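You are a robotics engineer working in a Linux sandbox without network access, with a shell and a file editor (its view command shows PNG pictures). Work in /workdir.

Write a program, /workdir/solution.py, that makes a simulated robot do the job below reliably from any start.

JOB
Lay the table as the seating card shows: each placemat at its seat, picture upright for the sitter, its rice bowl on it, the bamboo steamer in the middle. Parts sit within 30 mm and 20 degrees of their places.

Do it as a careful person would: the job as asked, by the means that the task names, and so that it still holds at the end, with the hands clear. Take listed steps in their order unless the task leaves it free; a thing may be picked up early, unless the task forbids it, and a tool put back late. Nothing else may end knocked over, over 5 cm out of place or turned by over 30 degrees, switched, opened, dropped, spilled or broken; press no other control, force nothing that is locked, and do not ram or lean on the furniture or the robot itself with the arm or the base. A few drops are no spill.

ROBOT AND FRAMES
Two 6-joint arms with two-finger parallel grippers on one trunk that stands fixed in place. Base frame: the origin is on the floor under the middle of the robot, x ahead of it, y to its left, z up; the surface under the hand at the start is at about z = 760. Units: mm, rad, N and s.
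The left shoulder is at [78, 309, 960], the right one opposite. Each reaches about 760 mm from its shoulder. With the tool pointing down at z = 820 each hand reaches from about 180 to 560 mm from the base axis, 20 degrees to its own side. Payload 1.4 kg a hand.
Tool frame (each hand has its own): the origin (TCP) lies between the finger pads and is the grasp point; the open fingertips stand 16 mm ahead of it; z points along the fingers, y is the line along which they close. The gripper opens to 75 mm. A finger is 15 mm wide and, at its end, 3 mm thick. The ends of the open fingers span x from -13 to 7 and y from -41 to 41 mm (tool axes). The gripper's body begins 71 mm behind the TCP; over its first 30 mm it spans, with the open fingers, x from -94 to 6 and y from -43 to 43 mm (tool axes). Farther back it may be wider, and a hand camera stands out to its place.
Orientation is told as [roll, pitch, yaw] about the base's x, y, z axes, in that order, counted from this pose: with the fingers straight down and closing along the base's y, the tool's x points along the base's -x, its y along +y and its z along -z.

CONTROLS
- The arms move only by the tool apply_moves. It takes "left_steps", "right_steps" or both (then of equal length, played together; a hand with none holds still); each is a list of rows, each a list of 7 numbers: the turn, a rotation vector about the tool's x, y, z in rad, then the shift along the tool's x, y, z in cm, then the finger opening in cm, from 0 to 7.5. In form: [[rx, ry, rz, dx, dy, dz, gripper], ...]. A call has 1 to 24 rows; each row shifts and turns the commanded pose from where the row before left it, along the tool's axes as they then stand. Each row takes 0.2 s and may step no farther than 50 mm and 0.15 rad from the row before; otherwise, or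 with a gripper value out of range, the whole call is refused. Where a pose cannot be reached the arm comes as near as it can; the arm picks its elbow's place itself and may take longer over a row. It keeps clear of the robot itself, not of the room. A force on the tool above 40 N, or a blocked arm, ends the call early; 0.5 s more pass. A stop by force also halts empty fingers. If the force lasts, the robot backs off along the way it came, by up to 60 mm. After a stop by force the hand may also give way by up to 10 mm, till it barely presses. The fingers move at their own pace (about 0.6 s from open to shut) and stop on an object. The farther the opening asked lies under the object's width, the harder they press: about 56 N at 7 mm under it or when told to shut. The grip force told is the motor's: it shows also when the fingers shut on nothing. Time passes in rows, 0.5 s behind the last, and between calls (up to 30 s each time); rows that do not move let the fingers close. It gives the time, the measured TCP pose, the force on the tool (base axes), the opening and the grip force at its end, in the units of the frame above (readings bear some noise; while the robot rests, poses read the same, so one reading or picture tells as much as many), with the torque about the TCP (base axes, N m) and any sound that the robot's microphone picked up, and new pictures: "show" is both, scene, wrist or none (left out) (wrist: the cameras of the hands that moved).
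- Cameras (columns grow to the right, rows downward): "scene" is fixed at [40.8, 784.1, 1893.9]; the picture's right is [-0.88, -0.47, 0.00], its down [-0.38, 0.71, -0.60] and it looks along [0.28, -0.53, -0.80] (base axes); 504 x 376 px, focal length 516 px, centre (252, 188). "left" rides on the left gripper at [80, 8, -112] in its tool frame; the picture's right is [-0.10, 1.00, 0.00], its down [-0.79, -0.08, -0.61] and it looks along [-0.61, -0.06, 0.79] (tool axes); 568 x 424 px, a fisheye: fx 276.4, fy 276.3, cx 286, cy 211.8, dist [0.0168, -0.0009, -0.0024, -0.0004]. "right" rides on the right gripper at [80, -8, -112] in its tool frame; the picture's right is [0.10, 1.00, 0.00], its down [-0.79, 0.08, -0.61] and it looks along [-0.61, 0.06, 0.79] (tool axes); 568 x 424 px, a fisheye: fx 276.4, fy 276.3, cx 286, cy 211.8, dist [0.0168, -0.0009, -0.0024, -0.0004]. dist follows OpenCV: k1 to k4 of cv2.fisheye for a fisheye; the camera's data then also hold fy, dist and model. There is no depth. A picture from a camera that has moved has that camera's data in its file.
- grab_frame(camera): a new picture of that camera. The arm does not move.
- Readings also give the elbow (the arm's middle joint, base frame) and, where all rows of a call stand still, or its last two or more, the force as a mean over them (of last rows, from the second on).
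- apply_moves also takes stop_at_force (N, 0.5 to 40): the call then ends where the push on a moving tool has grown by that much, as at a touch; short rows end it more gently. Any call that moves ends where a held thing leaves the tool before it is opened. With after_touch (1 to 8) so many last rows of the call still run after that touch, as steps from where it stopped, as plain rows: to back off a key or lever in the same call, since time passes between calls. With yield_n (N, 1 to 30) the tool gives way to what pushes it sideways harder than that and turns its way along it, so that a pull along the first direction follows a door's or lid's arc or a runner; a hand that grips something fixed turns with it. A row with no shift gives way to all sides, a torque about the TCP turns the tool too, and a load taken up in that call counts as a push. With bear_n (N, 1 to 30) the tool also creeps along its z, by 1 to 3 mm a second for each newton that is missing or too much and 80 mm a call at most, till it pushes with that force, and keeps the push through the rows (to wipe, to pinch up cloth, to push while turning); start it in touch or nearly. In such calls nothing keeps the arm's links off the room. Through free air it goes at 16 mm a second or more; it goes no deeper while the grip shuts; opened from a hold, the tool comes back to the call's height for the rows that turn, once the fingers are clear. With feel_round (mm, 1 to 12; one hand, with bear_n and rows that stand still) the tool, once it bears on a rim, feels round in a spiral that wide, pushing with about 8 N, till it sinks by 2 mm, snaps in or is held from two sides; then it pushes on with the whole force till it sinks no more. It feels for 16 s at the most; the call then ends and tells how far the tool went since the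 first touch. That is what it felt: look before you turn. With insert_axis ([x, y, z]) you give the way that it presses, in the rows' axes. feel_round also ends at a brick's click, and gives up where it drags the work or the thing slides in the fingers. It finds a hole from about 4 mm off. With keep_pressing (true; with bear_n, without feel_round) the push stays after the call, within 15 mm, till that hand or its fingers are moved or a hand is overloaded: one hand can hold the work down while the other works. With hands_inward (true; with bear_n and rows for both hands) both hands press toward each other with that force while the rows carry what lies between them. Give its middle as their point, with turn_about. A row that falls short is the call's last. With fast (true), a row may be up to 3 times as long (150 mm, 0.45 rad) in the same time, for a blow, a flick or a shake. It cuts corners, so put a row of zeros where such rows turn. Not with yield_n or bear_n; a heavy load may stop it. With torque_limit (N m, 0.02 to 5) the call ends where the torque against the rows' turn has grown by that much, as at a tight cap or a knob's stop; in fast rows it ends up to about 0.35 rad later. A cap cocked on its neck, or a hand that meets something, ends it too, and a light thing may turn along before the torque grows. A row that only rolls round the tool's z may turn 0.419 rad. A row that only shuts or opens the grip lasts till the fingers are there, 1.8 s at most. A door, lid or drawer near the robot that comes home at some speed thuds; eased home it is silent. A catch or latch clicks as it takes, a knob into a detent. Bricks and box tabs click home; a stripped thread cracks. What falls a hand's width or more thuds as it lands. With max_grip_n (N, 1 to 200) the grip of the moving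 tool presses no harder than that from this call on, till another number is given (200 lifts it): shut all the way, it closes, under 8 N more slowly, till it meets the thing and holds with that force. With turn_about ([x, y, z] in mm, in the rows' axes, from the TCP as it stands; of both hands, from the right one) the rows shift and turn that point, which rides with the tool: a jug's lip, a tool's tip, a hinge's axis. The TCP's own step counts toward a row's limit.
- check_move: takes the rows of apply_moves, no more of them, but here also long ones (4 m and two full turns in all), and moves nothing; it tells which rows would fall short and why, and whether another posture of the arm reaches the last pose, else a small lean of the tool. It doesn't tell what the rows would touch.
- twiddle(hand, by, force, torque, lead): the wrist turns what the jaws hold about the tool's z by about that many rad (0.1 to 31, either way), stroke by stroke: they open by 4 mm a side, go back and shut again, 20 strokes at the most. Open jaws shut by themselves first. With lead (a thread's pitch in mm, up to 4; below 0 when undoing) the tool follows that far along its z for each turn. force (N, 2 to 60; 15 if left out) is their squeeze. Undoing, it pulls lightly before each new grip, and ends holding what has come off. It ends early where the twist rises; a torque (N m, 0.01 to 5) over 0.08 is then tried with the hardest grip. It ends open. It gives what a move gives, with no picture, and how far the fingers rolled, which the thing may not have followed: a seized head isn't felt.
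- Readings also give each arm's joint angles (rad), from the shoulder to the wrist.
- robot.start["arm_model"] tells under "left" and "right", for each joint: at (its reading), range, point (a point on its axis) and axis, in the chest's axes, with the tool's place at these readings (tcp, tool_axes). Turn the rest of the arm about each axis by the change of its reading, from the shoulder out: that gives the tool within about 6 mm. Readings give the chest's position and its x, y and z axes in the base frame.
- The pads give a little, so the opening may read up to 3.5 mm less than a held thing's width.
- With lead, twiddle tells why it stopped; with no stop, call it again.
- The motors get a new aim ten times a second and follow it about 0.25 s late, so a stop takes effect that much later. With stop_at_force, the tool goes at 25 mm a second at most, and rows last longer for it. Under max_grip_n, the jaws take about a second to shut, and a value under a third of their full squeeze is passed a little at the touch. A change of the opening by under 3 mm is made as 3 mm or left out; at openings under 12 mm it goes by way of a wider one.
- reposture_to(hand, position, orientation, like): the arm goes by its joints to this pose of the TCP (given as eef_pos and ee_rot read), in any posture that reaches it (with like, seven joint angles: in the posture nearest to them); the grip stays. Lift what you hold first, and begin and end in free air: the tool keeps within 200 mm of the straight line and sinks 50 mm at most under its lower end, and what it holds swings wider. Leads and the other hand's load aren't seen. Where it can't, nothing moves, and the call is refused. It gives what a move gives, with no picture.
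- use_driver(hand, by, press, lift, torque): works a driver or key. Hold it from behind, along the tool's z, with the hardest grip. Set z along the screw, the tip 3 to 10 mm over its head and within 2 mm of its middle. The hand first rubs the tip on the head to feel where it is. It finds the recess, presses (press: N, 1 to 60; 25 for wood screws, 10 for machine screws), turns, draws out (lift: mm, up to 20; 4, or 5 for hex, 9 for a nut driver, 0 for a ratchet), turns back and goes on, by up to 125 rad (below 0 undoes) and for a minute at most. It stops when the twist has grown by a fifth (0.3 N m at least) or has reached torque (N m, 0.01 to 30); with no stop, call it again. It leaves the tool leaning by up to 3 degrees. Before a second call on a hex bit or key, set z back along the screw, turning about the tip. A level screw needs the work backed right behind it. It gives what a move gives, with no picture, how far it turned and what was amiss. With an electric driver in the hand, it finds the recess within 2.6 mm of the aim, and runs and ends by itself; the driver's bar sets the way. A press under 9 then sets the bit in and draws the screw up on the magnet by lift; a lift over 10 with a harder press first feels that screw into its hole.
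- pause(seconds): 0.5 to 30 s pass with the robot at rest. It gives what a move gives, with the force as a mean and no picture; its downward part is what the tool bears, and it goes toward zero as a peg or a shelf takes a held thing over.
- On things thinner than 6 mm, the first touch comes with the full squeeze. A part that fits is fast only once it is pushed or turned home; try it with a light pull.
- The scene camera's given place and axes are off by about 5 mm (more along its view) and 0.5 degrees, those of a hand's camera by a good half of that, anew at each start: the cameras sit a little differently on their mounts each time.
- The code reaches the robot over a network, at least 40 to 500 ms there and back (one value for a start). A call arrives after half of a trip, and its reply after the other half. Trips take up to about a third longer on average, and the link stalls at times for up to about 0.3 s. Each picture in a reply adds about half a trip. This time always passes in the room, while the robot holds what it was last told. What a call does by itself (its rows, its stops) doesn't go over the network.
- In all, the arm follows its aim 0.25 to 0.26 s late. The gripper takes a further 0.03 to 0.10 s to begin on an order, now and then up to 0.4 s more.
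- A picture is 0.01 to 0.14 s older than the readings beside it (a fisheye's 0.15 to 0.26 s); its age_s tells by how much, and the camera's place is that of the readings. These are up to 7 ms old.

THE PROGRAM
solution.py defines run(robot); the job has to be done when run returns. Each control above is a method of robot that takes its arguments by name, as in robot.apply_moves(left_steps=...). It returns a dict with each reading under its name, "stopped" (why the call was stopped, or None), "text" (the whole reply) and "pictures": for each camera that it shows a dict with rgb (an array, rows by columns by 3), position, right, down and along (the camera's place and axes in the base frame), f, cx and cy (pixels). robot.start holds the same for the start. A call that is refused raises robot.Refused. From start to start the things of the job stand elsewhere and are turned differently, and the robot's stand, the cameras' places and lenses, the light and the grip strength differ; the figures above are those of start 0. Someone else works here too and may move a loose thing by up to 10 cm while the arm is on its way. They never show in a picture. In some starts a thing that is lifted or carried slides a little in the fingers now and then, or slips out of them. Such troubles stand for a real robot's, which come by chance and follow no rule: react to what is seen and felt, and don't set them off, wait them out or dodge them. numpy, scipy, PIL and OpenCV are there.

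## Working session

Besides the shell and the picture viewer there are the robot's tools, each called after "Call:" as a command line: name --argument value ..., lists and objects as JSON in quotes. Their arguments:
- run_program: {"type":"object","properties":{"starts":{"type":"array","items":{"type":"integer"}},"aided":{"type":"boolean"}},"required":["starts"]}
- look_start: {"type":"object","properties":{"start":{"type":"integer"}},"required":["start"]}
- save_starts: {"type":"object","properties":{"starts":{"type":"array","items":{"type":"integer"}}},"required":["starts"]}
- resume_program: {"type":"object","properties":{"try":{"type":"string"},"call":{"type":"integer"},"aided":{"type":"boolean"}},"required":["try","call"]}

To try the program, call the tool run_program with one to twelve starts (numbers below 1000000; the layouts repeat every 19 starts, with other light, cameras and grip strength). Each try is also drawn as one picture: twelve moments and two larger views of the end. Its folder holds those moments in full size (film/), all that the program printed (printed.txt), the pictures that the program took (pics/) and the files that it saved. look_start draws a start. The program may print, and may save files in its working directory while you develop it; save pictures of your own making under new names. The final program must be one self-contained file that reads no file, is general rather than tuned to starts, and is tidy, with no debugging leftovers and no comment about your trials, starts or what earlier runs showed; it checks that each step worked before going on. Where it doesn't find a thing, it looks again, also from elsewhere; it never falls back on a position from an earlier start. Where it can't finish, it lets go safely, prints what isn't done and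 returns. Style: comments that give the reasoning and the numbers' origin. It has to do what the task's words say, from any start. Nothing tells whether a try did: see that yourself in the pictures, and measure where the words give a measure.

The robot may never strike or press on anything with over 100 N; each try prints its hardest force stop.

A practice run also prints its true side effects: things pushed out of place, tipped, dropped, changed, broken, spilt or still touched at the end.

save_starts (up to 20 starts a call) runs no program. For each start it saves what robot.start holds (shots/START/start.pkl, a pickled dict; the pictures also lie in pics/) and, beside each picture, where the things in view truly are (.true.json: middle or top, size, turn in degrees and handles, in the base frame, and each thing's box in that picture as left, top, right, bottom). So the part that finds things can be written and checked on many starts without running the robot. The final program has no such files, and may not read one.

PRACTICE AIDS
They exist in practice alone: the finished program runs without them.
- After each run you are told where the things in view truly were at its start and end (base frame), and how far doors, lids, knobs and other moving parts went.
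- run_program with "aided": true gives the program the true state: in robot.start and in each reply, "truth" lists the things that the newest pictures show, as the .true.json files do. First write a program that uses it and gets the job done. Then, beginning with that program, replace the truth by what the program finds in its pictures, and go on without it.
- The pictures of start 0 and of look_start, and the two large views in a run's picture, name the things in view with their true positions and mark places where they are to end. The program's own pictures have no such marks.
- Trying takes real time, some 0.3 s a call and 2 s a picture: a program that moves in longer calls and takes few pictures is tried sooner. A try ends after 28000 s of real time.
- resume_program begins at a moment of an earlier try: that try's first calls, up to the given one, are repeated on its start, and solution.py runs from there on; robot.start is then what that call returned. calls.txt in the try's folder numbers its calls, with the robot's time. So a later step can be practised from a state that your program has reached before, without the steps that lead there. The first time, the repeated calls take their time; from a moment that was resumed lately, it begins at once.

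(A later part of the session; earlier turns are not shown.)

```bash
cd /workdir; cat dev/src/p4* dev/src/p5*
```

```text
# ---------------------------------------------------------------- the arms

# Measures from the arm model: axis of the first joint, upper arm, forearm, wrist link, and wrist to TCP.
SHOULDER_X, SHOULDER_Y, SHOULDER_Z, SHOULDER_OUT = 60.0, 300.0, 960.0, 20.0
UPPER_ARM, FOREARM, WRIST_LINK, HAND_Z, HAND_X = 264.0, 252.3, 73.9, 166.4, 44.2
LEAST_BEND = 0.64                # nearer to full stretch the arm's force reading runs wild
TIP = 16.0                       # the fingertips stand this far ahead of the TCP
DOWN = np.diag([-1.0, 1.0, -1.0])


def shoulder(hand):
    return np.array([SHOULDER_X, SHOULDER_Y * SIDE[hand]])


def nearer_hand(xy):
    return "left" if xy[1] > 0 else "right"


def shoulder_distances(xy):
    return np.array([norm(xy - shoulder(hand)) for hand in SIDE])


def about(axis, angle):
    angle = np.asarray(angle, float)
    return turn(angle.reshape(-1, 1) * np.eye(3)[axis]).reshape(angle.shape + (3, 3))


def pointing(azimuth, tilt, roll):
    """Tool axes with the fingers swung outward from straight down by tilt, and rolled about themselves."""
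    return about(2, azimuth) @ about(1, -np.asarray(tilt)) @ DOWN @ about(2, roll)


def posture_of(hand, pos, rot):
    """Azimuth, shoulder lift, elbow bend, wrist pitch, sway and roll for poses of the TCP."""
    x, z = rot[..., 0], rot[..., 2]
    wrist = pos - HAND_Z * z - HAND_X * x - at_height(shoulder(hand), SHOULDER_Z)
    azimuth = bearing(wrist)
    out = at_height(towards(azimuth), 0.0)
    across = np.cross(UP, out)
    pitch = np.arctan2(dot(z, out), z[..., 2]) % (2 * np.pi)
    link = np.sin(pitch)[..., None] * out + np.cos(pitch)[..., None] * UP
    unrolled = np.cross(across, link)
    roll = np.arctan2(dot(np.cross(unrolled, x), z), dot(unrolled, x))
    end = wrist - WRIST_LINK * link
    far, high = dot(end, out) - SHOULDER_OUT, end[..., 2]
    bend = np.arccos(np.clip((far ** 2 + high ** 2 - UPPER_ARM ** 2 - FOREARM ** 2) / (2 * UPPER_ARM * FOREARM), -1, 1))
    lift = np.arctan2(far, high) - np.arctan2(FOREARM * np.sin(bend), UPPER_ARM + FOREARM * np.cos(bend))
    return np.stack([azimuth, lift, bend, pitch, np.arcsin(np.clip(dot(z, across), -1, 1)), roll], -1)


def pose_of(hand, posture):
    azimuth, lift, bend, pitch, sway, roll = np.moveaxis(posture, -1, 0)
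    far = SHOULDER_OUT + UPPER_ARM * np.sin(lift) + FOREARM * np.sin(lift + bend) + WRIST_LINK * np.sin(pitch)
    high = SHOULDER_Z + UPPER_ARM * np.cos(lift) + FOREARM * np.cos(lift + bend) + WRIST_LINK * np.cos(pitch)
    rot = about(2, azimuth) @ about(1, pitch) @ about(0, -sway) @ about(2, roll)
    wrist = at_height(shoulder(hand) + far[..., None] * towards(azimuth), high)
    return wrist + HAND_Z * rot[..., 2] + HAND_X * rot[..., 0], rot


def reaches(hand, pos, rot):
    """Whether the joints allow these poses, with 0.07 rad to spare."""
    azimuth, lift, bend, pitch, sway, roll = np.moveaxis(posture_of(hand, pos, rot), -1, 0)
    return ((bend > LEAST_BEND) & (bend < 2.6) & (np.abs(pitch - lift - bend - 0.24) < 1.47)
            & (np.abs(sway) < 1.0) & (np.abs(roll) < 1.99) & (np.abs(azimuth) < 1.45))


def tip_offset(rot):
    """From the TCP to where the shut fingertips bear: the lower corner of their end, which spans x from -13 to 7."""
    return TIP * rot[..., 2] - (3 + 10 * np.tanh(rot[..., 2, :1] / 0.07)) * rot[..., 0]


def hand_points(opening):
    """Points on the outside of the hand, in tool axes."""
    points = []
    # Each finger widens from its tip: (height above the tip, front edge, thickness).
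    for height, front, thick in ((0, -13, 3), (20, -32, 10), (40, -54, 18), (58, -78, 26), (75, -94, 32)):
        points += [(x, side * (opening / 2 + thick), TIP - height)
                   for x in (front, (front + 7) / 2, 7) for side in (-1, 1)]
    points += [(x, y, z) for x in (-94, -44, 6) for y in (-50, 0, 50) for z in (-68, -101)]      # body
    points += [(x, y, z) for x in (45, 75, 105) for y in (-22, 22) for z in (-100, -135)]        # camera
    points += [(-44 + x, y, z) for x, y in ((-35, 0), (35, 0), (0, -35), (0, 35)) for z in (-140, -190)]
    return np.array(points, float)


class Hindered(Exception):
    """A move was cut short."""


class Arm:
    """Keeps track of the commanded pose, from which every row counts, and turns paths into rows."""

    def __init__(self, robot, hand):
        self.robot, self.hand = robot, hand
        self.opening = 75.0
        self.holding = False
        self.bias = np.zeros(6)      # of its camera's pose, see View
        self.read(robot.start)
        self.aim = self.pos, self.rot

    def read(self, reply):
        self.pos = np.array(reply[self.hand + "_eef_pos"], float)
        self.rot = Rotation.from_euler("xyz", reply[self.hand + "_ee_rot"]).as_matrix() @ DOWN
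        self.width = reply[self.hand + "_width"]
        self.force = np.array(reply[self.hand + "_wrist_force"], float)

    @property
    def tip(self):
        return self.pos + self.rot @ (tip_offset(self.aim[1]) @ self.aim[1])

    def send(self, rows, **options):
        for first in range(0, len(rows), 24):
            reply = self.robot.apply_moves(**{self.hand + "_steps": rows[first:first + 24]}, **options)
            self.read(reply)
            if reply["stopped"] or "out of reach" in reply["text"]:
                DBG("  HINDERED", [line for line in reply["text"].split("\n") if not line.startswith(("left_", "right_", "chest"))], self.pos, self.aim[0], posture_of(self.hand, *self.aim) * 57.3)
                self.aim = self.pos, self.rot
                raise Hindered(f"{self.hand} arm: {reply['stopped'] or 'out of reach'}")

    def follow(self, positions, rotations, pace, rest=0, **options):
        """Go through these poses at no more than pace mm a row, then stand still for some rows."""
        pos, rot = self.aim
        rows = []
        for next_pos, next_rot in zip(positions, rotations):
            swing = Rotation.from_matrix(rot.T @ next_rot).as_rotvec()
            count = int(np.ceil(max(norm(next_pos - pos) / pace, norm(swing) / 0.145, 1e-6)))
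            step = (next_pos - pos) / count
            for _ in range(count):
                rows.append([*(swing / count), *(rot.T @ step / 10), self.opening / 10])
                rot = rot @ turn(swing / count)
            pos = next_pos
        self.aim = pos, rot
        self.send(rows + [[0.0] * 6 + [self.opening / 10]] * rest, **options)

    def move(self, pose, pace):
        self.follow([pose[0]], [pose[1]], pace)

    def shift(self, by, pace, rest=0):
        self.follow([self.aim[0] + by], [self.aim[1]], pace, rest)

    def grip(self, opening, **options):
        self.opening = opening
        self.send([[0.0] * 6 + [opening / 10]], **options)

    def travel(self, goal, opening):
        """Go through free air by the joints: every pose on that way can be reached if both ends can."""
        self.opening = opening
        first, last = posture_of(self.hand, *self.aim), posture_of(self.hand, *goal)
        pos, rot = pose_of(self.hand, np.linspace(first, last, 200))
        swing = Rotation.from_matrix(rot[:-1].transpose(0, 2, 1) @ rot[1:]).magnitude()
        rows = np.r_[0, np.cumsum(np.maximum(norm(np.diff(pos, axis=0)) / 36, swing / 0.135))]
        picks = np.searchsorted(rows, np.linspace(0, rows[-1], int(rows[-1]) + 2)[1:] - 1e-9)
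        self.follow(pos[picks], rot[picks], 45, rest=1)


# ---------------------------------------------------------------- the map of the table

GOOD = 9.0                       # with less doubt than this a thing counts as seen well


def resample(points, step):
    along = np.r_[0, np.cumsum(norm(np.diff(points, axis=0)))]
    marks = np.linspace(0, along[-1], int(along[-1] / step) + 2)
    return np.stack([np.interp(marks, along, points[:, i]) for i in (0, 1)], -1)


def pair_up(found, known):
    """Which known thing each found one is: by a mat's picture where that was read, else by nearness."""
    def unlike(seen, thing):
        if seen.seat and thing.seat:
            return 45 * (seen.seat is not thing.seat)
        covered = [any(one in other.below for other in others) for one, others in ((seen, found), (thing, known))]
        return min(norm(seen.xy - thing.xy) + 15 * (covered[0] != covered[1]) + 45 * (seen.kind != thing.kind), 45)

    cost = np.reshape([unlike(seen, thing) for seen in found for thing in known], (len(found), len(known)))
    return {found[i]: known[j] for i, j in zip(*linear_sum_assignment(cost)) if cost[i, j] < 45}


class Scene:
    """Where things stand, and where there is room."""

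    def __init__(self, table, card, seats, middle):
        self.table, self.card, self.seats, self.middle = table, card, seats, middle
        self.card_home = card.xy
        self.things = []
        axes = [np.arange(-half + 50, half - 49, 10.0) for half in table.size / 2]
        self.grid = table.to_base(np.stack(np.meshgrid(*axes, indexing="ij"), -1))
        self.cells = self.grid.reshape(-1, 2)

    def all(self, *kinds, but=()):
        return [t for t in self.things if t.kind in kinds and t not in but]

    def tall(self, but=()):
        return self.all("bowl", "steamer", but=but)

    def above(self, mat):
        return [other for other in self.things if mat in other.below]

    def missing(self, kind):
        return (1 if kind == "steamer" else len(self.seats)) - len(self.all(kind))

    def should_show(self, thing, view):
        """Whether enough of a thing's rim lies in plain view that it can't have been overlooked."""
        rim = at_height(thing.xy + thing.radius * towards(AROUND), TOP + thing.height)[None]
        shown = (view.sample(view.clear, rim) > 0) & (norm(rim - view.eye) < 560)
        shown &= ~hidden(view, rim, self.tall([thing]), self.card)
        for upper in self.above(thing):
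            shown &= norm(rim[..., :2] - upper.xy) > MAT_R + 12
        return shown.mean() > (0.4 if self.above(thing) else 0.75)

    def merge(self, found, known, view):
        """Take what a view showed into the map. Gives the map's thing for each found one that was taken."""
        same = pair_up(found, known)
        for seen, thing in same.items():
            better = seen.doubt < thing.doubt + 2.5 or norm(seen.xy - thing.xy) > 2 * seen.doubt + 6
            if better:
                thing.xy, thing.doubt, thing.buns = seen.xy, seen.doubt, seen.buns
            if seen.askew is not None and (better or thing.askew is None):
                thing.askew = seen.askew
            thing.seat, thing.tints = seen.seat or thing.seat, thing.tints + seen.tints
        gone = [thing for thing in known if thing not in same.values() and self.should_show(thing, view)]
        self.things = [thing for thing in self.things if thing not in gone]
        for seen in found:
            if seen in same:
                continue
            # A sure find ousts the most doubtful thing of its kind, if there is one too many.
            sure = seen.seat if seen.kind == "mat" else seen.doubt < GOOD + 3
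            rivals = [t for t in self.all(seen.kind) if not t.seat and (seen.seat or t not in same.values())]
            if sure and rivals and not self.missing(seen.kind):
                self.things.remove(min(rivals, key=lambda t: norm(t.xy - seen.xy) - 20 * t.doubt))
            likely = seen.kind != "mat" or seen.doubt < GOOD or any(up.seat and seen in up.below for up in found)
            if self.missing(seen.kind) and (sure or likely):
                self.things.append(seen)
                same[seen] = seen
        for seen, thing in same.items():
            thing.fresh |= seen.doubt < GOOD and not (thing.kind == "mat" and (seen.below or self.missing("mat")))
        return same

    def note(self, view):
        """Bring the map up to date with a view."""
        self.merge(find_tall(view, self.table, self.card), self.tall(), view)
        mats = find_mats(view, self.table, self.card, self.tall(), self.seats)
        same = self.merge(mats, self.all("mat"), view)
        for upper, lower in [(same[a], same[b]) for a in same for b in a.below if b in same]:
            lower.below = [other for other in lower.below if other is not upper]
            upper.below = [other for other in upper.below if other is not lower] + [lower]
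        for mat in self.all("mat"):
            mat.below = [low for low in mat.below if low in self.things and norm(low.xy - mat.xy) < 2 * MAT_R - 4]

    def place_of(self, seat):
        """Where a seat's mat is to lie: up to 20 mm off the seat if the card stands that near."""
        spots = seat.xy + np.arange(0, 21, 2.0)[:, None, None] * towards(np.arange(0, 6.28, 0.2))
        spots = spots.reshape(-1, 2)
        return spots[np.minimum(self.card.gap(spots) - MAT_R, 3).round(1).argmax()]

    def room(self, xy, radius, others=()):
        """The least gap between a disc at xy and the table's edge, the card or these things."""
        gap = np.minimum(self.table.margin(xy), self.card.gap(xy))
        for other in others:
            gap = np.minimum(gap, norm(xy - other.xy) - other.radius)
        return gap - radius

    def headroom(self, pos, rot, opening, but=(), card=True):
        """The least gap between a hand at these poses and anything that stands up."""
        points = pos[..., None, :] + hand_points(opening) @ np.swapaxes(rot, -1, -2)
        xy, z = points[..., :2], points[..., 2]
        gap = np.maximum(xy[..., 0] - PLATE_X, z - PLATE_Z)
        if card:
            gap = np.minimum(gap, np.maximum(self.card.gap(xy), z - TOP - CARD_H))
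        for hand in SIDE:
            gap = np.minimum(gap, norm(xy - shoulder(hand)) - 60)
        for thing in self.tall(but):
            gap = np.minimum(gap, np.maximum(norm(xy - thing.xy) - thing.radius, z - TOP - MAT_H - thing.height))
        return gap.min(-1)

    def in_the_way(self, thing):
        """The things that a thing must go round: a carried one passes over the mats."""
        return self.all(*SIZES, but=[thing] + thing.below) if thing.kind == "mat" else self.tall([thing])

    def ways_from(self, thing):
        """Cheapest ways over the grid. Tight places cost more, and going through other things very much."""
        room = self.room(self.grid, thing.radius, self.in_the_way(thing))
        cost = 1 + 2 * np.clip(1 - room / 25, 0, 1) ** 2 + np.where(room < 0, 5 - 2 * room, 0)
        cost = (cost + 1000 * (self.room(self.grid, thing.radius) < 0)).ravel()
        index = np.arange(cost.size).reshape(room.shape)
        links = [(index[:, :-1], index[:, 1:]), (index[:-1], index[1:]),
                 (index[:-1, :-1], index[1:, 1:]), (index[:-1, 1:], index[1:, :-1])]
        a, b = (np.concatenate([link[i].ravel() for link in links]) for i in (0, 1))
        graph = coo_matrix((norm(self.cells[a] - self.cells[b]) * (cost[a] + cost[b]) / 2, (a, b)), (cost.size,) * 2)
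        return dijkstra(graph, directed=False, indices=norm(self.cells - thing.xy).argmin(), return_predecessors=True)

    def route(self, thing, goal):
        """A way of few straight legs to the goal, in 10 mm steps, and the things that block it."""
        cells, others = self.cells, self.in_the_way(thing)
        before = self.ways_from(thing)[1]
        chain = [norm(cells - goal).argmin()]
        while before[chain[-1]] >= 0:
            chain.append(before[chain[-1]])
        points = np.array([thing.xy, *cells[chain[-2:0:-1]], goal])
        room = np.minimum(self.room(points, thing.radius, others), 18)
        corners = [0]
        while corners[-1] < len(points) - 1:
            i = corners[-1]
            for j in range(len(points) - 1, i, -1):
                leg = np.linspace(points[i], points[j], j - i + 1)
                if (self.room(leg, thing.radius, others) >= room[i:j + 1] - 3).all():
                    break
            corners.append(j)
        path = resample(points[corners], 10)
        gaps = [norm(path - other.xy) - other.radius - thing.radius for other in others]
        return path, [other for other, gap in zip(others, gaps)
                      if gap[-1] < -4 or gap.min() < min(gap[0], 0) - 4]

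    def lane_gap(self, xy, radius, seats=None):
        """The gap to the lanes along which the mats go, from the middle of the table to the seats."""
        return np.min([segment_distance(xy, self.middle, seat.xy) for seat in seats or self.seats], 0) - MAT_R - radius


def parking_layouts(thing, cells, room, toll, taken, standing, depth):
    """Ways to park a thing on one of the cells, cheapest first: (cost, [(thing, spot), ...]).

    Things still standing may be moved in their turn, depth times over; those in taken have their spots.
    """
    gaps = [norm(cells - xy) - other.radius - thing.radius for other, xy in taken + [(t, t.xy) for t in standing]]
    gaps = np.reshape(gaps, (-1, len(cells)))
    own = 200 + toll + 0.2 * norm(cells - thing.xy) - np.minimum(room - thing.radius, 40)
    own += (2 * np.maximum(30 - gaps, 0) * (gaps >= 12)).sum(0)
    fixed = gaps[:len(taken)] if depth else gaps
    guess = np.where((room > thing.radius + 8) & (fixed >= 12).all(0), own + 250 * (gaps < 12).sum(0), np.inf)
    layouts = []
    for _ in range((1, 6, 24)[depth]):
        best = guess.argmin()
        if np.isinf(guess[best]):
            break
        guess[norm(cells - cells[best]) < 25] = np.inf
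        crowded = [t for t, gap in zip(standing, gaps[len(taken):, best]) if gap < 12]
        cost, moves = own[best], [(thing, cells[best])]
        for other in crowded:
            rest = [t for t in standing if t not in crowded and t not in dict(moves)]
            extra, more = (parking_layouts(other, cells, room, toll, taken + moves, rest, depth - 1) + [(np.inf, [])])[0]
            cost, moves = cost + extra, moves + more
        if cost < np.inf:
            layouts.append((cost, moves))
    return sorted(layouts, key=lambda layout: layout[0])
```

```bash
cd /workdir; cat dev/src/p6*
```

```text
# ---------------------------------------------------------------- work with the fingertips

TILTS = np.arange(0.0, 0.66, 0.05)
FARTHEST = 645.0                 # from the shoulder's axis, at the greatest of these tilts


def tip_pose(hand, xy, z, tilt, roll):
    """The pose that puts the shut fingertips at xy, leaning in the plane of the arm."""
    rot = pointing(bearing(xy - shoulder(hand)), tilt, roll)
    return at_height(xy, z) - tip_offset(rot), rot


def raised(hand, pose, by):
    """The pose lifted, and drawn in as far as the arm needs it."""
    pos, rot = pose
    inward = at_height(unit(shoulder(hand) - pos[:2]), 0.0)
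    trials = pos + by * UP + np.arange(0, 80, 4.0)[:, None] * inward
    return trials[reaches(hand, trials, rot).argmax()], rot


def touch_down(arm, pose):
    """From above, set the shut fingers lightly on the surface that the pose names."""
    arm.grip(0)
    arm.aim = arm.pos, arm.rot
    arm.move(raised(arm.hand, pose, 16), 20)
    arm.move((pose[0] - 7 * UP, pose[1]), 3.5)       # under 20 mm a second the touch is soft


def lift_off(arm):
    """Take the sideways pull out of the soft arm first, or it would flick the mat as it rises."""
    pos, rot = arm.pos, arm.aim[1]
    arm.follow([at_height(pos[:2], arm.aim[0][2]), pos + 10 * UP], [rot, rot], 8)
    arm.move(raised(arm.hand, arm.aim, 75), 30)


def drag(arm, path, tilt, rolls, level, depth):
    """Slide the fingertips along a path, commanded depth mm under the mat's top (about 0.35 N a mm).

    The soft arm trails its command by some centimetres, so every few points
    the command is set ahead by as much as the fingertips trailed.
    """
    touch_down(arm, tip_pose(arm.hand, path[0], TOP + level * MAT_H, tilt, rolls[0]))
    arm.move(tip_pose(arm.hand, path[0], arm.tip[2] - depth, tilt, rolls[0]), 5)
    course = bearing(np.gradient(path, axis=0))
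    lead = min(1.2 * depth, 0.6 * norm(path[-1] - path[0])) * towards(course[0])
    for first in range(1, len(path), 5):
        part = slice(first, first + 5)
        leads = np.array([spin(lead, angle - course[first - 1]) for angle in course[part]])
        arm.follow(*tip_pose(arm.hand, path[part] + leads, arm.tip[2] - depth, tilt, rolls[part]), 20)
        DBG("  slide err", path[part][-1] - arm.tip[:2], "lead", leads[-1], "z", round(arm.tip[2]))
        lead = leads[-1] + 0.8 * (path[part][-1] - arm.tip[:2])
        lead *= min(1, 45 / (norm(lead) + 1e-9))
    for _ in range(2):
        short = path[-1] - arm.tip[:2]
        if not 3 < norm(short) < 25:
            break
        arm.shift(at_height(short, 0.0), 8)
    lift_off(arm)


def plan_slide(scene, path, twist=0.0):
    """How the fingertips can slide along a path while they turn by twist: (cost, hand, tilt, rolls) or None."""
    options = []
    for hand in SIDE:
        out = path - shoulder(hand)
        if norm(out).max() > FARTHEST:
            continue
        rolls = bearing(out) - np.linspace(0, twist, len(path))
        rolls = rolls - (rolls.max() + rolls.min()) / 2 + np.linspace(-1.5, 1.5, 7)[:, None]
        some = np.unique(np.r_[0:len(path):3, len(path) - 1])
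        able = reaches(hand, *tip_pose(hand, path[some], TOP + 8, TILTS[:, None, None], rolls[:, some])).all(-1)
        # If the fingers' end lies level, there is no telling which of its corners bears.
        level = np.exp(-(np.sin(TILTS)[:, None] * np.cos(rolls[:, 0]) / 0.12) ** 2)
        cost = np.where(able, 40 * TILTS[:, None] + 20 * level, np.inf)
        for i in np.flatnonzero(able.any(0)):
            tilt = TILTS[cost[:, i].argmin()]
            gap = scene.headroom(*tip_pose(hand, path[some], TOP, tilt, rolls[i, some]), 0).min()
            if gap > 10:
                options.append((cost[:, i].min() + norm(out).mean() / 50 - min(gap, 35), hand, tilt, rolls[i]))
    return min(options, key=lambda option: option[0]) if options else None


def follow_mat(path, presses, twists, gain):
    """Where the fingertips must go for a mat to follow a path, and how far the mat turns on the way.

    A mat can't be twisted on the spot. But pressed near its rim (presses: from its middle) and dragged,
    it swings round behind the fingers, the more so if these turn the same way (twists: rad a mm).
    The rates and the 7 % of slip are as measured.
    """
    fingers, turns = [path[0] + presses], [np.zeros(len(presses))]
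    for step, middle in zip(np.diff(path, axis=0), path[1:]):
        weight = np.minimum(norm(presses) / 76, 1.1) ** 3
        hold = 0.1 + 0.33 * weight
        swing = gain * (0.0054 * weight * dot(spin(unit(presses), QUARTER), step) + hold * twists * norm(step)) / (1 + hold)
        swept = spin(presses, QUARTER) * swing[:, None]
        presses = presses * np.cos(swing)[:, None] + swept + 0.07 * (step + swept)
        fingers.append(middle + presses)
        turns.append(turns[-1] + swing)
    return np.stack(fingers, 1), np.stack(turns, 1)


def plan_drag(scene, path, askew):
    """The drag that takes a mat farthest along a path and turns it most nearly by askew.

    Gives (points of the path covered, turn, fingertip path, hand, tilt, rolls) or None.
    """
    rho, angle, twists = (grid.ravel() for grid in np.meshgrid(
        [0, 15, 35, 52, 64, 75], np.arange(0, 6.28, np.pi / 12), np.linspace(-0.014, 0.014, 15)))
    keep = (rho > 0) | (angle == 0)
    presses, twists = (rho[:, None] * towards(angle))[keep], twists[keep]
    way = path[:48]
    along = np.r_[0, np.cumsum(norm(np.diff(path, axis=0)))]
    fingers, turns = follow_mat(way, presses, twists, 1.0)
    doubt = np.abs(follow_mat(way, presses, twists, 1.3)[1] - turns)
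    doubt += 0.12 * (norm(presses)[:, None] / 76) ** 2
    far = np.min([np.maximum.accumulate(norm(fingers - shoulder(hand)), 1) for hand in SIDE], 0)
    left, spare = np.abs(askew - turns), along[-1] - along[:len(way)]
    cost = (0.3 * spare + (spare > 1) * np.maximum(110 - along[:len(way)] / 2, 40) + 300 * np.maximum(left - spare / 300, 0) + 60 * left + 120 * doubt
            + 1500 * np.abs(twists)[:, None] + 0.1 * np.maximum(far - 480, 0))
    cuts = np.unique(np.r_[len(way) - 1, np.arange(6, len(way) - 4, 5)])
    possible = ((far < FARTHEST) & (np.maximum.accumulate(norm(fingers - way), 1) < 81)
                & (np.abs(twists[:, None] * along[:len(way)]) < 2.4))
    cost = np.where(possible, cost, np.inf)[:, cuts]
    best = None
    for flat in cost.ravel().argsort()[:250]:
        i, cut = flat // len(cuts), cuts[flat % len(cuts)]
        if not cost.flat[flat] < (best[0] + 15 if best else np.inf):
            break
        how = plan_slide(scene, fingers[i, :cut + 1], twists[i] * along[cut])
        if how and (not best or cost.flat[flat] + how[0] < best[0]):
            best = (cost.flat[flat] + how[0], cut + 1, turns[i, cut], fingers[i, :cut + 1], *how[1:])
    return best and best[1:]


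def peeling_strokes(mat):
    """Strokes that may pull a mat off those below: (overhang, path of the fingertips, path of its middle).

    Pressed over a lower mat it would take that along, so the fingers press where it overhangs. Near the rim
    they must pull at a slant not to slip off, and they creep outward by a ninth of the mat's way.
    """
    def apart(xy):
        return np.min([norm(xy - lower.xy) for lower in mat.below], 0)

    sides = np.arange(0, 2 * np.pi, np.pi / 12)
    inward = mat.xy + np.arange(MAT_R, 0, -1.0)[:, None, None] * towards(sides)
    overhangs = (np.cumsum(apart(inward) < MAT_R, 0) == 0).sum(0)
    for side, overhang in zip(sides, overhangs):
        press = MAT_R - np.clip(0.4 * overhang, 4.5, 25)
        for slant in (-1.0, -0.55, 0.0, 0.55, 1.0):
            if overhang < min(0.75 * overhangs.max(), 45) or abs(slant) < (press - 66) / 16:
                continue
            fingers = mat.xy + press * towards(side) + np.arange(0, 300, 10.0)[:, None] * towards(side + slant)
            middles, lever = [mat.xy], press
            for finger in fingers[1:]:
                lever += 0.11 * (norm(finger - middles[-1]) - lever)
                middles.append(finger - lever * unit(finger - middles[-1]))
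                if len(middles) > 4 and (lever > MAT_R + 2 or apart(middles[-1]) > 2 * MAT_R + 18):
                    break
            yield overhang, fingers[:len(middles)] + mat.bite * towards(side), np.array(middles)


CARD_SPREAD = 180.0              # the card's weight rests on the corners of its foot, this far from its middle


def pushed(card, spot, push):
    """The card after a push: it both yields and turns, in the ratio that the spread of its footing sets."""
    lever = spot - card.xy
    shift = (CARD_SPREAD ** 2 * push + lever * (lever @ push)) / (CARD_SPREAD ** 2 + lever @ lever)
    return Card(card.xy + shift, card.yaw + spin(lever, QUARTER) @ shift / CARD_SPREAD ** 2)


def plan_card_push(scene, seat):
    """A push on the card's face, by the corner nearest to the seat: (fingertip path, hand, tilt) or None.

    Take the least push that frees the seat and keeps the card well within 50 mm of where it first stood.
    """
    card = scene.card
    spot = card.foot + np.sign((seat.xy - card.xy) @ card.left) * (CARD_WIDTH / 2 - 22) * card.left + 9 * card.back
    trials = []
    for slant in np.linspace(-0.55, 0.55, 7):
        for length in range(8, 100, 4):
            after = pushed(card, spot, length * towards(card.yaw + slant))
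            gap, strayed = after.gap(seat.xy) - MAT_R, norm(after.xy - scene.card_home)
            if strayed < 41:
                trials.append((4 * max(-gap - 3, 0) + strayed, gap, length, slant))
    if not trials or min(trials)[1] < card.gap(seat.xy) - MAT_R + 4:
        return None
    _, _, length, slant = min(trials)
    length = length if length < 35 else 0.7 * length       # most of the way, then look again
    path = np.array([spot - 30 * card.back, spot, spot + length * towards(card.yaw + slant)])
    hand = nearer_hand(spot)
    for tilt in np.arange(0.7, 1.15, 0.1):
        pose = tip_pose(hand, path, TOP + 25, tilt, QUARTER)
        if reaches(hand, *pose).all() and scene.headroom(*pose, 0, card=False).min() > 8:
            return path, hand, tilt
    return None


def push_card(arm, start, touch, end):
    arm.grip(0)
    arm.aim = arm.pos, arm.rot
    arm.move(start, 12)
    arm.shift(start[0] - arm.pos, 8, rest=1)
    offset = arm.aim[0] - arm.pos
    arm.follow([touch[0] + offset, end[0] + offset], [touch[1], end[1]], 4, rest=1)
    DBG("  card push short by", end[0] - arm.pos)
    arm.shift(np.clip(end[0] - arm.pos, -15, 15), 4, rest=1)
    DBG("  card push short by", end[0] - arm.pos)
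    arm.move((start[0] + offset, start[1]), 15)
    arm.move(raised(arm.hand, start, 70), 25)


# ---------------------------------------------------------------- carrying by the rim

# Distance of the grasp from the middle, its height, the flare of the wall, and the opening.
RIM = {"bowl": (52.0, 48.0, 0.30, 48.0), "steamer": (84.0, 44.0, 0.0, 30.0)}
SWINGS = np.linspace(-1.9, 1.9, 21)


def rim_pose(hand, kind, xy, rise, side, swing, extra):
    """The fingers astride the rim, which lies on this side of the tool; extra lean gains reach."""
    reach, height, flare, _ = RIM[kind]
    yaw = bearing(xy - shoulder(hand)) + swing
    inward = side * towards(yaw + QUARTER)
    pos = at_height(xy - inward * (reach + height * np.asarray(extra))[..., None], TOP + height + rise)
    return pos, about(2, yaw) @ DOWN @ about(0, -side * (flare + extra))


def plan_carry(scene, thing, path, rise):
    """The best arm and grasp for carrying a thing along a path: (hand, side, swings, extra leans) or None."""
    options = []
    share = np.linspace(0, 1, len(path))
    pairs = np.stack(np.indices((len(SWINGS),) * 2), -1).reshape(-1, 2)
    between = pairs[:, :1] + share * (pairs[:, 1:] - pairs[:, :1])
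    rises = np.r_[0, np.full(len(path) - 2, rise), 0][:, None]
    for hand in SIDE:
        for side in (1, -1):
            extra = np.full((len(path), len(SWINGS)), np.nan)
            for lean in np.arange(0.3 if thing.kind == "bowl" else 0.15, -0.01, -0.05):
                pose = rim_pose(hand, thing.kind, path[:, None], rise + 15, side, SWINGS, np.full(extra.shape, lean))
                extra[reaches(hand, *pose)] = lean
            pose = rim_pose(hand, thing.kind, path[:, None], rises, side, SWINGS, np.nan_to_num(extra))
            gap = scene.headroom(*pose, RIM[thing.kind][3], [thing])
            merit = np.where(np.isnan(extra) | (gap < 8), -1e4, np.minimum(gap, 35) - 100 * np.nan_to_num(extra))
            if len(thing.buns):
                inner_finger = (pose[0][0, :, :2] - thing.xy) * 0.8
                merit[0] += np.minimum(norm(inner_finger[:, None] - thing.buns).min(1) - 30, 0)
            steps = np.arange(len(path))
            on_way = np.minimum(merit[steps, np.floor(between).astype(int)], merit[steps, np.ceil(between).astype(int)])
            total = (on_way.min(1) + on_way[:, 0] + on_way[:, -1] - 0.5 * np.abs(pairs[:, 0] - pairs[:, 1])
                     - 2 * np.abs(SWINGS[pairs]).max(1))
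            best = total.argmax()
            if on_way[best].min() > -1e3:
                leans = np.maximum(extra[steps, np.floor(between[best]).astype(int)],
                                   extra[steps, np.ceil(between[best]).astype(int)])
                options.append((total[best], hand, side, np.interp(between[best], np.arange(len(SWINGS)), SWINGS), leans))
    return max(options, key=lambda option: option[0])[1:] if options else None


def clear_of_rim(hand, pose):
    """A grasp drawn back along the fingers, and lifted."""
    pos, rot = pose
    return raised(hand, (pos - 30 * rot[:, 2], rot), 45)


def carry(arm, thing, path, rise, floors, side, swings, leans):
    """Take a thing by its rim and carry it low, so that a slip does no harm."""
    kind, opening = thing.kind, RIM[thing.kind][3]
    grasp = rim_pose(arm.hand, kind, path[0], floors[0], side, swings[0], leans[0])
    arm.aim, arm.opening = (arm.pos, arm.rot), opening
    above = grasp[0] - 38 * grasp[1][:, 2]
    arm.follow([above], [grasp[1]], 12, rest=1)
    arm.shift(above - arm.pos, 10)
    arm.shift(38 * grasp[1][:, 2], 5)
    if arm.pos[2] - grasp[0][2] > 8:
        raise Hindered(f"the fingers met something above the {kind}'s rim")
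    arm.grip(0, max_grip_n=4)                       # too little to dent a bun
    DBG("  grasp", arm.pos - grasp[0], "width", arm.width)
    if not 1.2 < arm.width < 22:
        arm.grip(opening, max_grip_n=200)
        raise Hindered(f"the fingers missed the {kind}'s rim")
    arm.grip(0, max_grip_n=200)
    arm.holding = True
    offset = arm.aim[0] - arm.pos
    pos, rot = rim_pose(arm.hand, kind, path, rise, side, swings, leans + 0.06)     # the load bends it back
    arm.move((pos[0] + offset, rot[0]), 6)
    sag = max(pos[0, 2] - arm.pos[2], 0) * UP
    arm.follow(pos + offset + sag, rot, 22, rest=1)
    DBG("  carried", arm.pos - pos[-1], "sag", sag[2], "width", arm.width)
    goal = rim_pose(arm.hand, kind, path[-1], floors[1], side, swings[-1], leans[-1])
    drift = at_height((arm.aim[0] - arm.pos)[:2], 0.0)
    arm.move((goal[0] + drift + sag + 8 * UP, rot[-1]), 6)
    arm.move((goal[0] + drift - 2 * UP, rot[-1]), 3)
    DBG("  set", arm.pos - goal[0], "width", arm.width)
    let_go(arm, opening)


def let_go(arm, opening):
    arm.holding = False
    arm.grip(opening * 0.8)
    arm.move((arm.aim[0] - 35 * arm.rot[:, 2], arm.aim[1]), 9)
    arm.move(raised(arm.hand, arm.aim, 45), 25)
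```

```bash
cd /workdir; cat dev/src/p7*; cat dev/logtail.py
```

```text
# ---------------------------------------------------------------- looking

CAMERA = np.array([80.0, 0.0, -112.0])     # the camera's place in tool axes
FREE_VIEW = 0.22                           # the fingers leave the view free around this angle off their axis


def look_pose(arm, xy, height=330.0, roll=0.0):
    """A pose from which the camera sees xy clear of the fingers, from as nearly overhead as the arm reaches."""
    out = xy - shoulder(arm.hand)
    azimuth = np.clip(bearing(out), -1.2, 1.2)
    spot = at_height(shoulder(arm.hand) + max(norm(out), 260) * towards(azimuth), TOP)
    rot = pointing(azimuth, np.arange(0.03, 1.0, 0.03), roll)
    sight = rot @ [-np.sin(FREE_VIEW), 0, np.cos(FREE_VIEW)]
    pos, rot = spot + sight * height / sight[:, 2:] - rot @ CAMERA, rot @ turn(-arm.bias[3:])
    best = reaches(arm.hand, pos, rot).argmax()
    return pos[best], rot[best]


def card_pose(arm, card, distance):
    """A pose from which the camera sees the card's plan and legend, over whatever stands before it."""
    face = card.on_plan(np.array([-105.0, -45.0]))
    azimuth, dip = bearing(face[:2] - shoulder(arm.hand)), 0.45
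    rot = pointing(azimuth, QUARTER - dip - FREE_VIEW, 0.0)
    pos = face - np.arange(distance, 700, 10)[:, None] * at_height(np.cos(dip) * towards(azimuth), -np.sin(dip))
    pos, rot = pos - rot @ CAMERA, rot @ turn(-arm.bias[3:])
    return pos[reaches(arm.hand, pos, rot).argmax()], rot


class Observer:
    """Moves the hand cameras about and keeps the map."""

    def __init__(self, robot):
        self.robot = robot
        self.arms = {hand: Arm(robot, hand) for hand in SIDE}
        self.busy = set(SIDE)        # hands that are not at rest
        self.scene = None
        self.card_view = None        # the hand and pose from which the card was read

    def rest(self, hands):
        for arm in (self.arms[hand] for hand in sorted(hands)):
            arm.travel(look_pose(arm, shoulder(arm.hand) + 330 * towards(0.3 * SIDE[arm.hand])), 75)
        self.busy = self.busy - hands

    def picture(self, hand, pose):
        """Get the other arm out of the way, go to the pose with open fingers and take a picture."""
        self.rest(self.busy - {hand})
        self.busy = {hand}
        self.arms[hand].travel(pose, 75)
        return View(self.robot.grab_frame(camera=hand)["pictures"][hand], self.arms[hand])

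    def look_from(self, hand, pose):
        view = self.picture(hand, pose)
        fit_views([view], self.scene.table)
        self.arms[hand].bias = view.bias + 0.2 * view.change
        self.scene.note(view)

    def hand_for(self, xy):
        return min(SIDE, key=lambda hand: norm(xy - shoulder(hand)) - 100 * (hand in self.busy))

    def look(self, xy, hand=None):
        hand = hand or self.hand_for(xy)
        self.look_from(hand, look_pose(self.arms[hand], xy))

    def look_closely(self, mat, hand, first_roll=QUARTER):
        """Rolled a quarter turn the camera gets farther out, where it sees the least sliver of a lower mat."""
        for thing in [mat] + mat.below:
            thing.doubt = GOOD + 3
        poses = [look_pose(self.arms[hand], mat.xy, 270, roll) for roll in (first_roll, -first_roll)]
        poses = [pose for pose in poses if reaches(hand, *pose) and self.scene.headroom(*pose, 75) > 30]
        self.look_from(hand, poses[0] if poses else look_pose(self.arms[hand], mat.xy))

    def inspect(self, thing, hand=None):
        if thing.kind == "mat" and (thing.below or self.scene.missing("mat")):
            self.look_closely(thing, hand or self.hand_for(thing.xy))
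        else:
            self.look(thing.xy, hand)
        thing.fresh = True

    def search(self, enough):
        """Look over the whole table, at the bowls from the side and closely at the mats, till enough is known."""
        scene = self.scene
        aside = [bowl.xy - (0, 320 * SIDE[nearer_hand(bowl.xy)]) for bowl in scene.all("bowl") if not bowl.tints]
        sweep = [scene.table.to_base(np.array([x, side * y]))
                 for side in (1, -1) for x, y in ((-220, 130), (-200, 450), (130, 450), (100, 130))]
        for xy in aside * (not scene.missing("bowl")) + sweep:
            if not enough():
                self.look(xy)
        for roll in (-QUARTER, QUARTER):
            for mat in scene.all("mat"):
                if not enough() and not scene.above(mat):
                    self.look_closely(mat, nearer_hand(mat.xy * (1, roll if abs(mat.xy[1]) < 100 else 1)), roll)

    def survey_table(self):
        """Fit the table, and how each camera is off, to views that show its ends and its far edge."""
        pictures = self.robot.start["pictures"]
        views = [View(pictures["scene"])] + [View(pictures[hand], arm) for hand, arm in self.arms.items()]
        for spots in (((480, 430), (640, 0)), ((650, 450), (350, 500), (700, 150))):
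            views += [self.picture(hand, look_pose(arm, np.array([x, y * SIDE[hand]])))
                      for hand, arm in self.arms.items() for x, y in spots]
            table = fit_views(views)
            DBG("table", table.middle, np.degrees(table.yaw), table.size, [list(v.edges) for v in views])
            if len({edge for view in views for edge in view.edges}) >= 3 and sum(bool(v.edges) for v in views) >= 5:
                for view in views[1:]:
                    self.arms[view.hand].bias = view.bias
                return table, views[1:]
        raise Hindered("the table's edges were not found")

    def survey(self):
        """Find the table, read the card and make the first map."""
        table, views = self.survey_table()
        glimpsed = next(filter(None, (find_card(view, table) for view in views[::-1])), None)
        along_far_edge = [Card(table.to_base(np.array([250, y])), table.yaw) for y in (0, 350, -350)]
        for card in [glimpsed] * bool(glimpsed) + along_far_edge:
            for distance in (400, 330, 470):
                for hand in sorted(SIDE, key=lambda hand: hand != nearer_hand(card.xy)):
                    self.card_view = hand, card_pose(self.arms[hand], card, distance)
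                    view = self.picture(*self.card_view)
                    fit_views([view], table)
                    found = find_card(view, table)
                    plan = found and read_card(view, found, table)
                    DBG("card view", hand, distance, list(view.edges), found and (found.xy, np.degrees(found.yaw)), bool(plan))
                    if plan:
                        self.scene = Scene(table, found, *plan)
                        for earlier in views:
                            self.scene.note(earlier)
                        return
                    card = found or card
        raise Hindered("the card could not be read")

    def follow_card(self, expected):
        """Measure the card as it was first measured, so that the errors cancel."""
        view = self.picture(*self.card_view)
        fit_views([view], self.scene.table)
        found = find_card(view, self.scene.table)
        DBG("  card", found and (found.xy, np.degrees(found.yaw)), "expected", expected.xy, np.degrees(expected.yaw))
        self.scene.card = found or expected
        return bool(found)

    def last_look(self, hand, pose, thing):
        """From just above: how far from its place on the map the hand finds a thing; None if anything was moved."""
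        scene = self.scene
        view = self.picture(hand, pose)
        near = [seen for seen in find_tall(view, scene.table, scene.card) if norm(seen.xy - pose[0][:2]) < 280]
        same = pair_up(near, scene.tall())
        offsets = {known: seen.xy - known.xy for seen, known in same.items()}
        DBG("  hover", [(seen.kind, seen.xy, round(seen.doubt)) for seen in near], offsets.get(thing))
        if any(seen.doubt < GOOD and (seen not in same or norm(offsets[same[seen]]) > 25) for seen in near):
            return None
        if thing and thing.kind == "mat":
            points = at_height(thing.xy + RADII[:-2, None, None] * towards(AROUND), TOP + MAT_H)
            bare = (view.sample(view.wood, points) > 0.8)[view.sample(view.clear, points) > 0]
            DBG("  bare", bare.size, bare.sum())
            return None if bare.sum() > 60 + 0.2 * bare.size else np.zeros(2)
        return offsets.get(thing) if thing else np.zeros(2)




import pickle, time, traceback
np.set_printoptions(precision=0, suppress=True, linewidth=250)
LOG = []; OUT = open('dbg.txt', 'w')
def DBG(*a): print(*a, file=OUT, flush=True)
NAMES = {(-245, 0): 'cat', (-11, 497): 'rabbit', (-11, -497): 'dog', (142, 277): 'pink', (142, -277): 'brown'}
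YAWS = dict(cat=-87, rabbit=-177, dog=3, pink=93, brown=93)
class Spy:
    def __init__(s, robot): s.r = robot; s.start = robot.start; s.Refused = robot.Refused; s.truth = None; s.t = 0; s.n = 0; s.known = {}
    def apply_moves(s, **k):
        r = s.r.apply_moves(**k); s.t = r['time']; s.n += 1; return r
    def grab_frame(s, camera):
        r = s.r.grab_frame(camera=camera); s.truth = r.get('truth'); s.last = r; s.n += 1; return r
def seat_name(sc, seat):
    l = spin(seat.xy - sc.table.middle, -sc.table.yaw); return NAMES[min(NAMES, key=lambda k: norm(np.array(k) - l))]
def name(sc, t):
    if t is None: return 'card'
    return (seat_name(sc, t.seat) if t.seat else t.kind) + f"{t.xy}".replace('.', '') + (f"a{np.degrees(t.askew):.0f}" if t.askew is not None else '') + (f"/{len(t.below)}" if t.below else '')
_picture = Observer.picture
def picture(self, hand, pose):
    v = _picture(self, hand, pose); a = self.arms[hand]
    p = dict(self.robot.last['pictures'][hand]); p['rgb'] = cv2.imencode('.jpg', p['rgb'], [cv2.IMWRITE_JPEG_QUALITY, 60])[1]
    LOG.append(dict(tag=traceback.extract_stack()[-2].name, hand=hand, pic=p, truth=self.robot.truth, pos=a.pos, rot=a.rot, bias=a.bias, t=self.robot.t, call=self.robot.n,
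                    table=self.scene and self.scene.table.values, card=self.scene and (self.scene.card.xy, self.scene.card.yaw), seats=self.scene and [(s.xy, s.picture, s.tint) for s in self.scene.seats] if len(LOG) < 12 else None))
    return v
Observer.picture = picture
_look = Observer.look_from
def look_from(self, hand, pose):
    sc = self.scene; before = {t: (t.xy, t.askew) for t in sc.things}
    _look(self, hand, pose)
    out = ['-' + name(sc, t) for t in before if t not in sc.things] + ['+' + name(sc, t) for t in sc.things if t not in before]
    out += [name(sc, t) + f"d{t.xy - before[t][0]}".replace('.', '') for t in sc.things if t in before and (norm(t.xy - before[t][0]) > 8 or (t.askew is None) != (before[t][1] is None))]
    err = []
    for x in self.robot.truth or []:
        kind = x['name'].split()[-1].replace('placemat', 'mat')
        if kind not in SIZES: continue
        xy = np.array(x['centre'][:2]); c = sc.all(kind)
        named = [t for t in c if t.seat and seat_name(sc, t.seat) == x['name'].split()[0]]
        t = min(named or [t for t in c if not t.seat] or [None], key=lambda t: t and norm(t.xy - xy))
        da = 0 if t is None or t.askew is None else np.degrees(wrap(np.radians(YAWS[x['name'].split()[0]] - 3.3 - x['yaw']) + sc.table.yaw - t.askew))
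        if t is None or norm(t.xy - xy) > 13 + t.doubt or abs(da) > 5 or x['tilt'] > 8: err.append(f"{x['name'][:6]}{xy}z{x['centre'][2]:.0f}t{x['tilt']:.0f} map {t and name(sc, t)} da{da:.0f}")
    DBG(f"  look#{len(LOG) - 1} {hand[0]}", *out, *(['ERR'] + err if err else []))
Observer.look_from = look_from
_perform = Job.perform
def perform(self, step):
    sc = self.scene
    if not hasattr(self, 'n'): self.n = 0; DBG('MAP', *[name(sc, t) for t in sc.things], 'bias', *[np.r_[a.bias[:3], np.degrees(a.bias[3:])] for a in self.eyes.arms.values()])
    DBG(f"STEP {self.n} c{self.eyes.robot.n} t{self.eyes.robot.t:.0f}", step.label, step.hand[0], name(sc, step.thing), "to", step.end if step.thing else (step.end.xy, np.degrees(step.end.yaw)), f"turn {np.degrees(step.turned):.0f}" if step.turned else '', getattr(step, "info", ""))
    self.n += 1
    _perform(self, step)
Job.perform = perform
_init = Job.__init__
def init(self, robot):
    global JOB; JOB = self; _init(self, Spy(robot))
Job.__init__ = init
_run = run
def run(robot):
    try: _run(robot)
    except Exception:
        DBG(traceback.format_exc()); print(traceback.format_exc()[-600:])
    pickle.dump(LOG, open('log.pkl', 'wb'))
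    sc = JOB.scene
    if sc:
        DBG('END', *[name(sc, t) for t in sc.things])
        DBG('GOALS', {seat_name(sc, s): s.xy.round().tolist() for s in sc.seats}, 'middle', sc.middle, 'table', sc.table.middle, np.degrees(sc.table.yaw), 'card', sc.card_home, sc.card.xy)
        print('steps', getattr(JOB, 'n', 0), 'time', round(JOB.eyes.robot.t), 'looks', len(LOG), 'cpu', round(time.process_time()))
```

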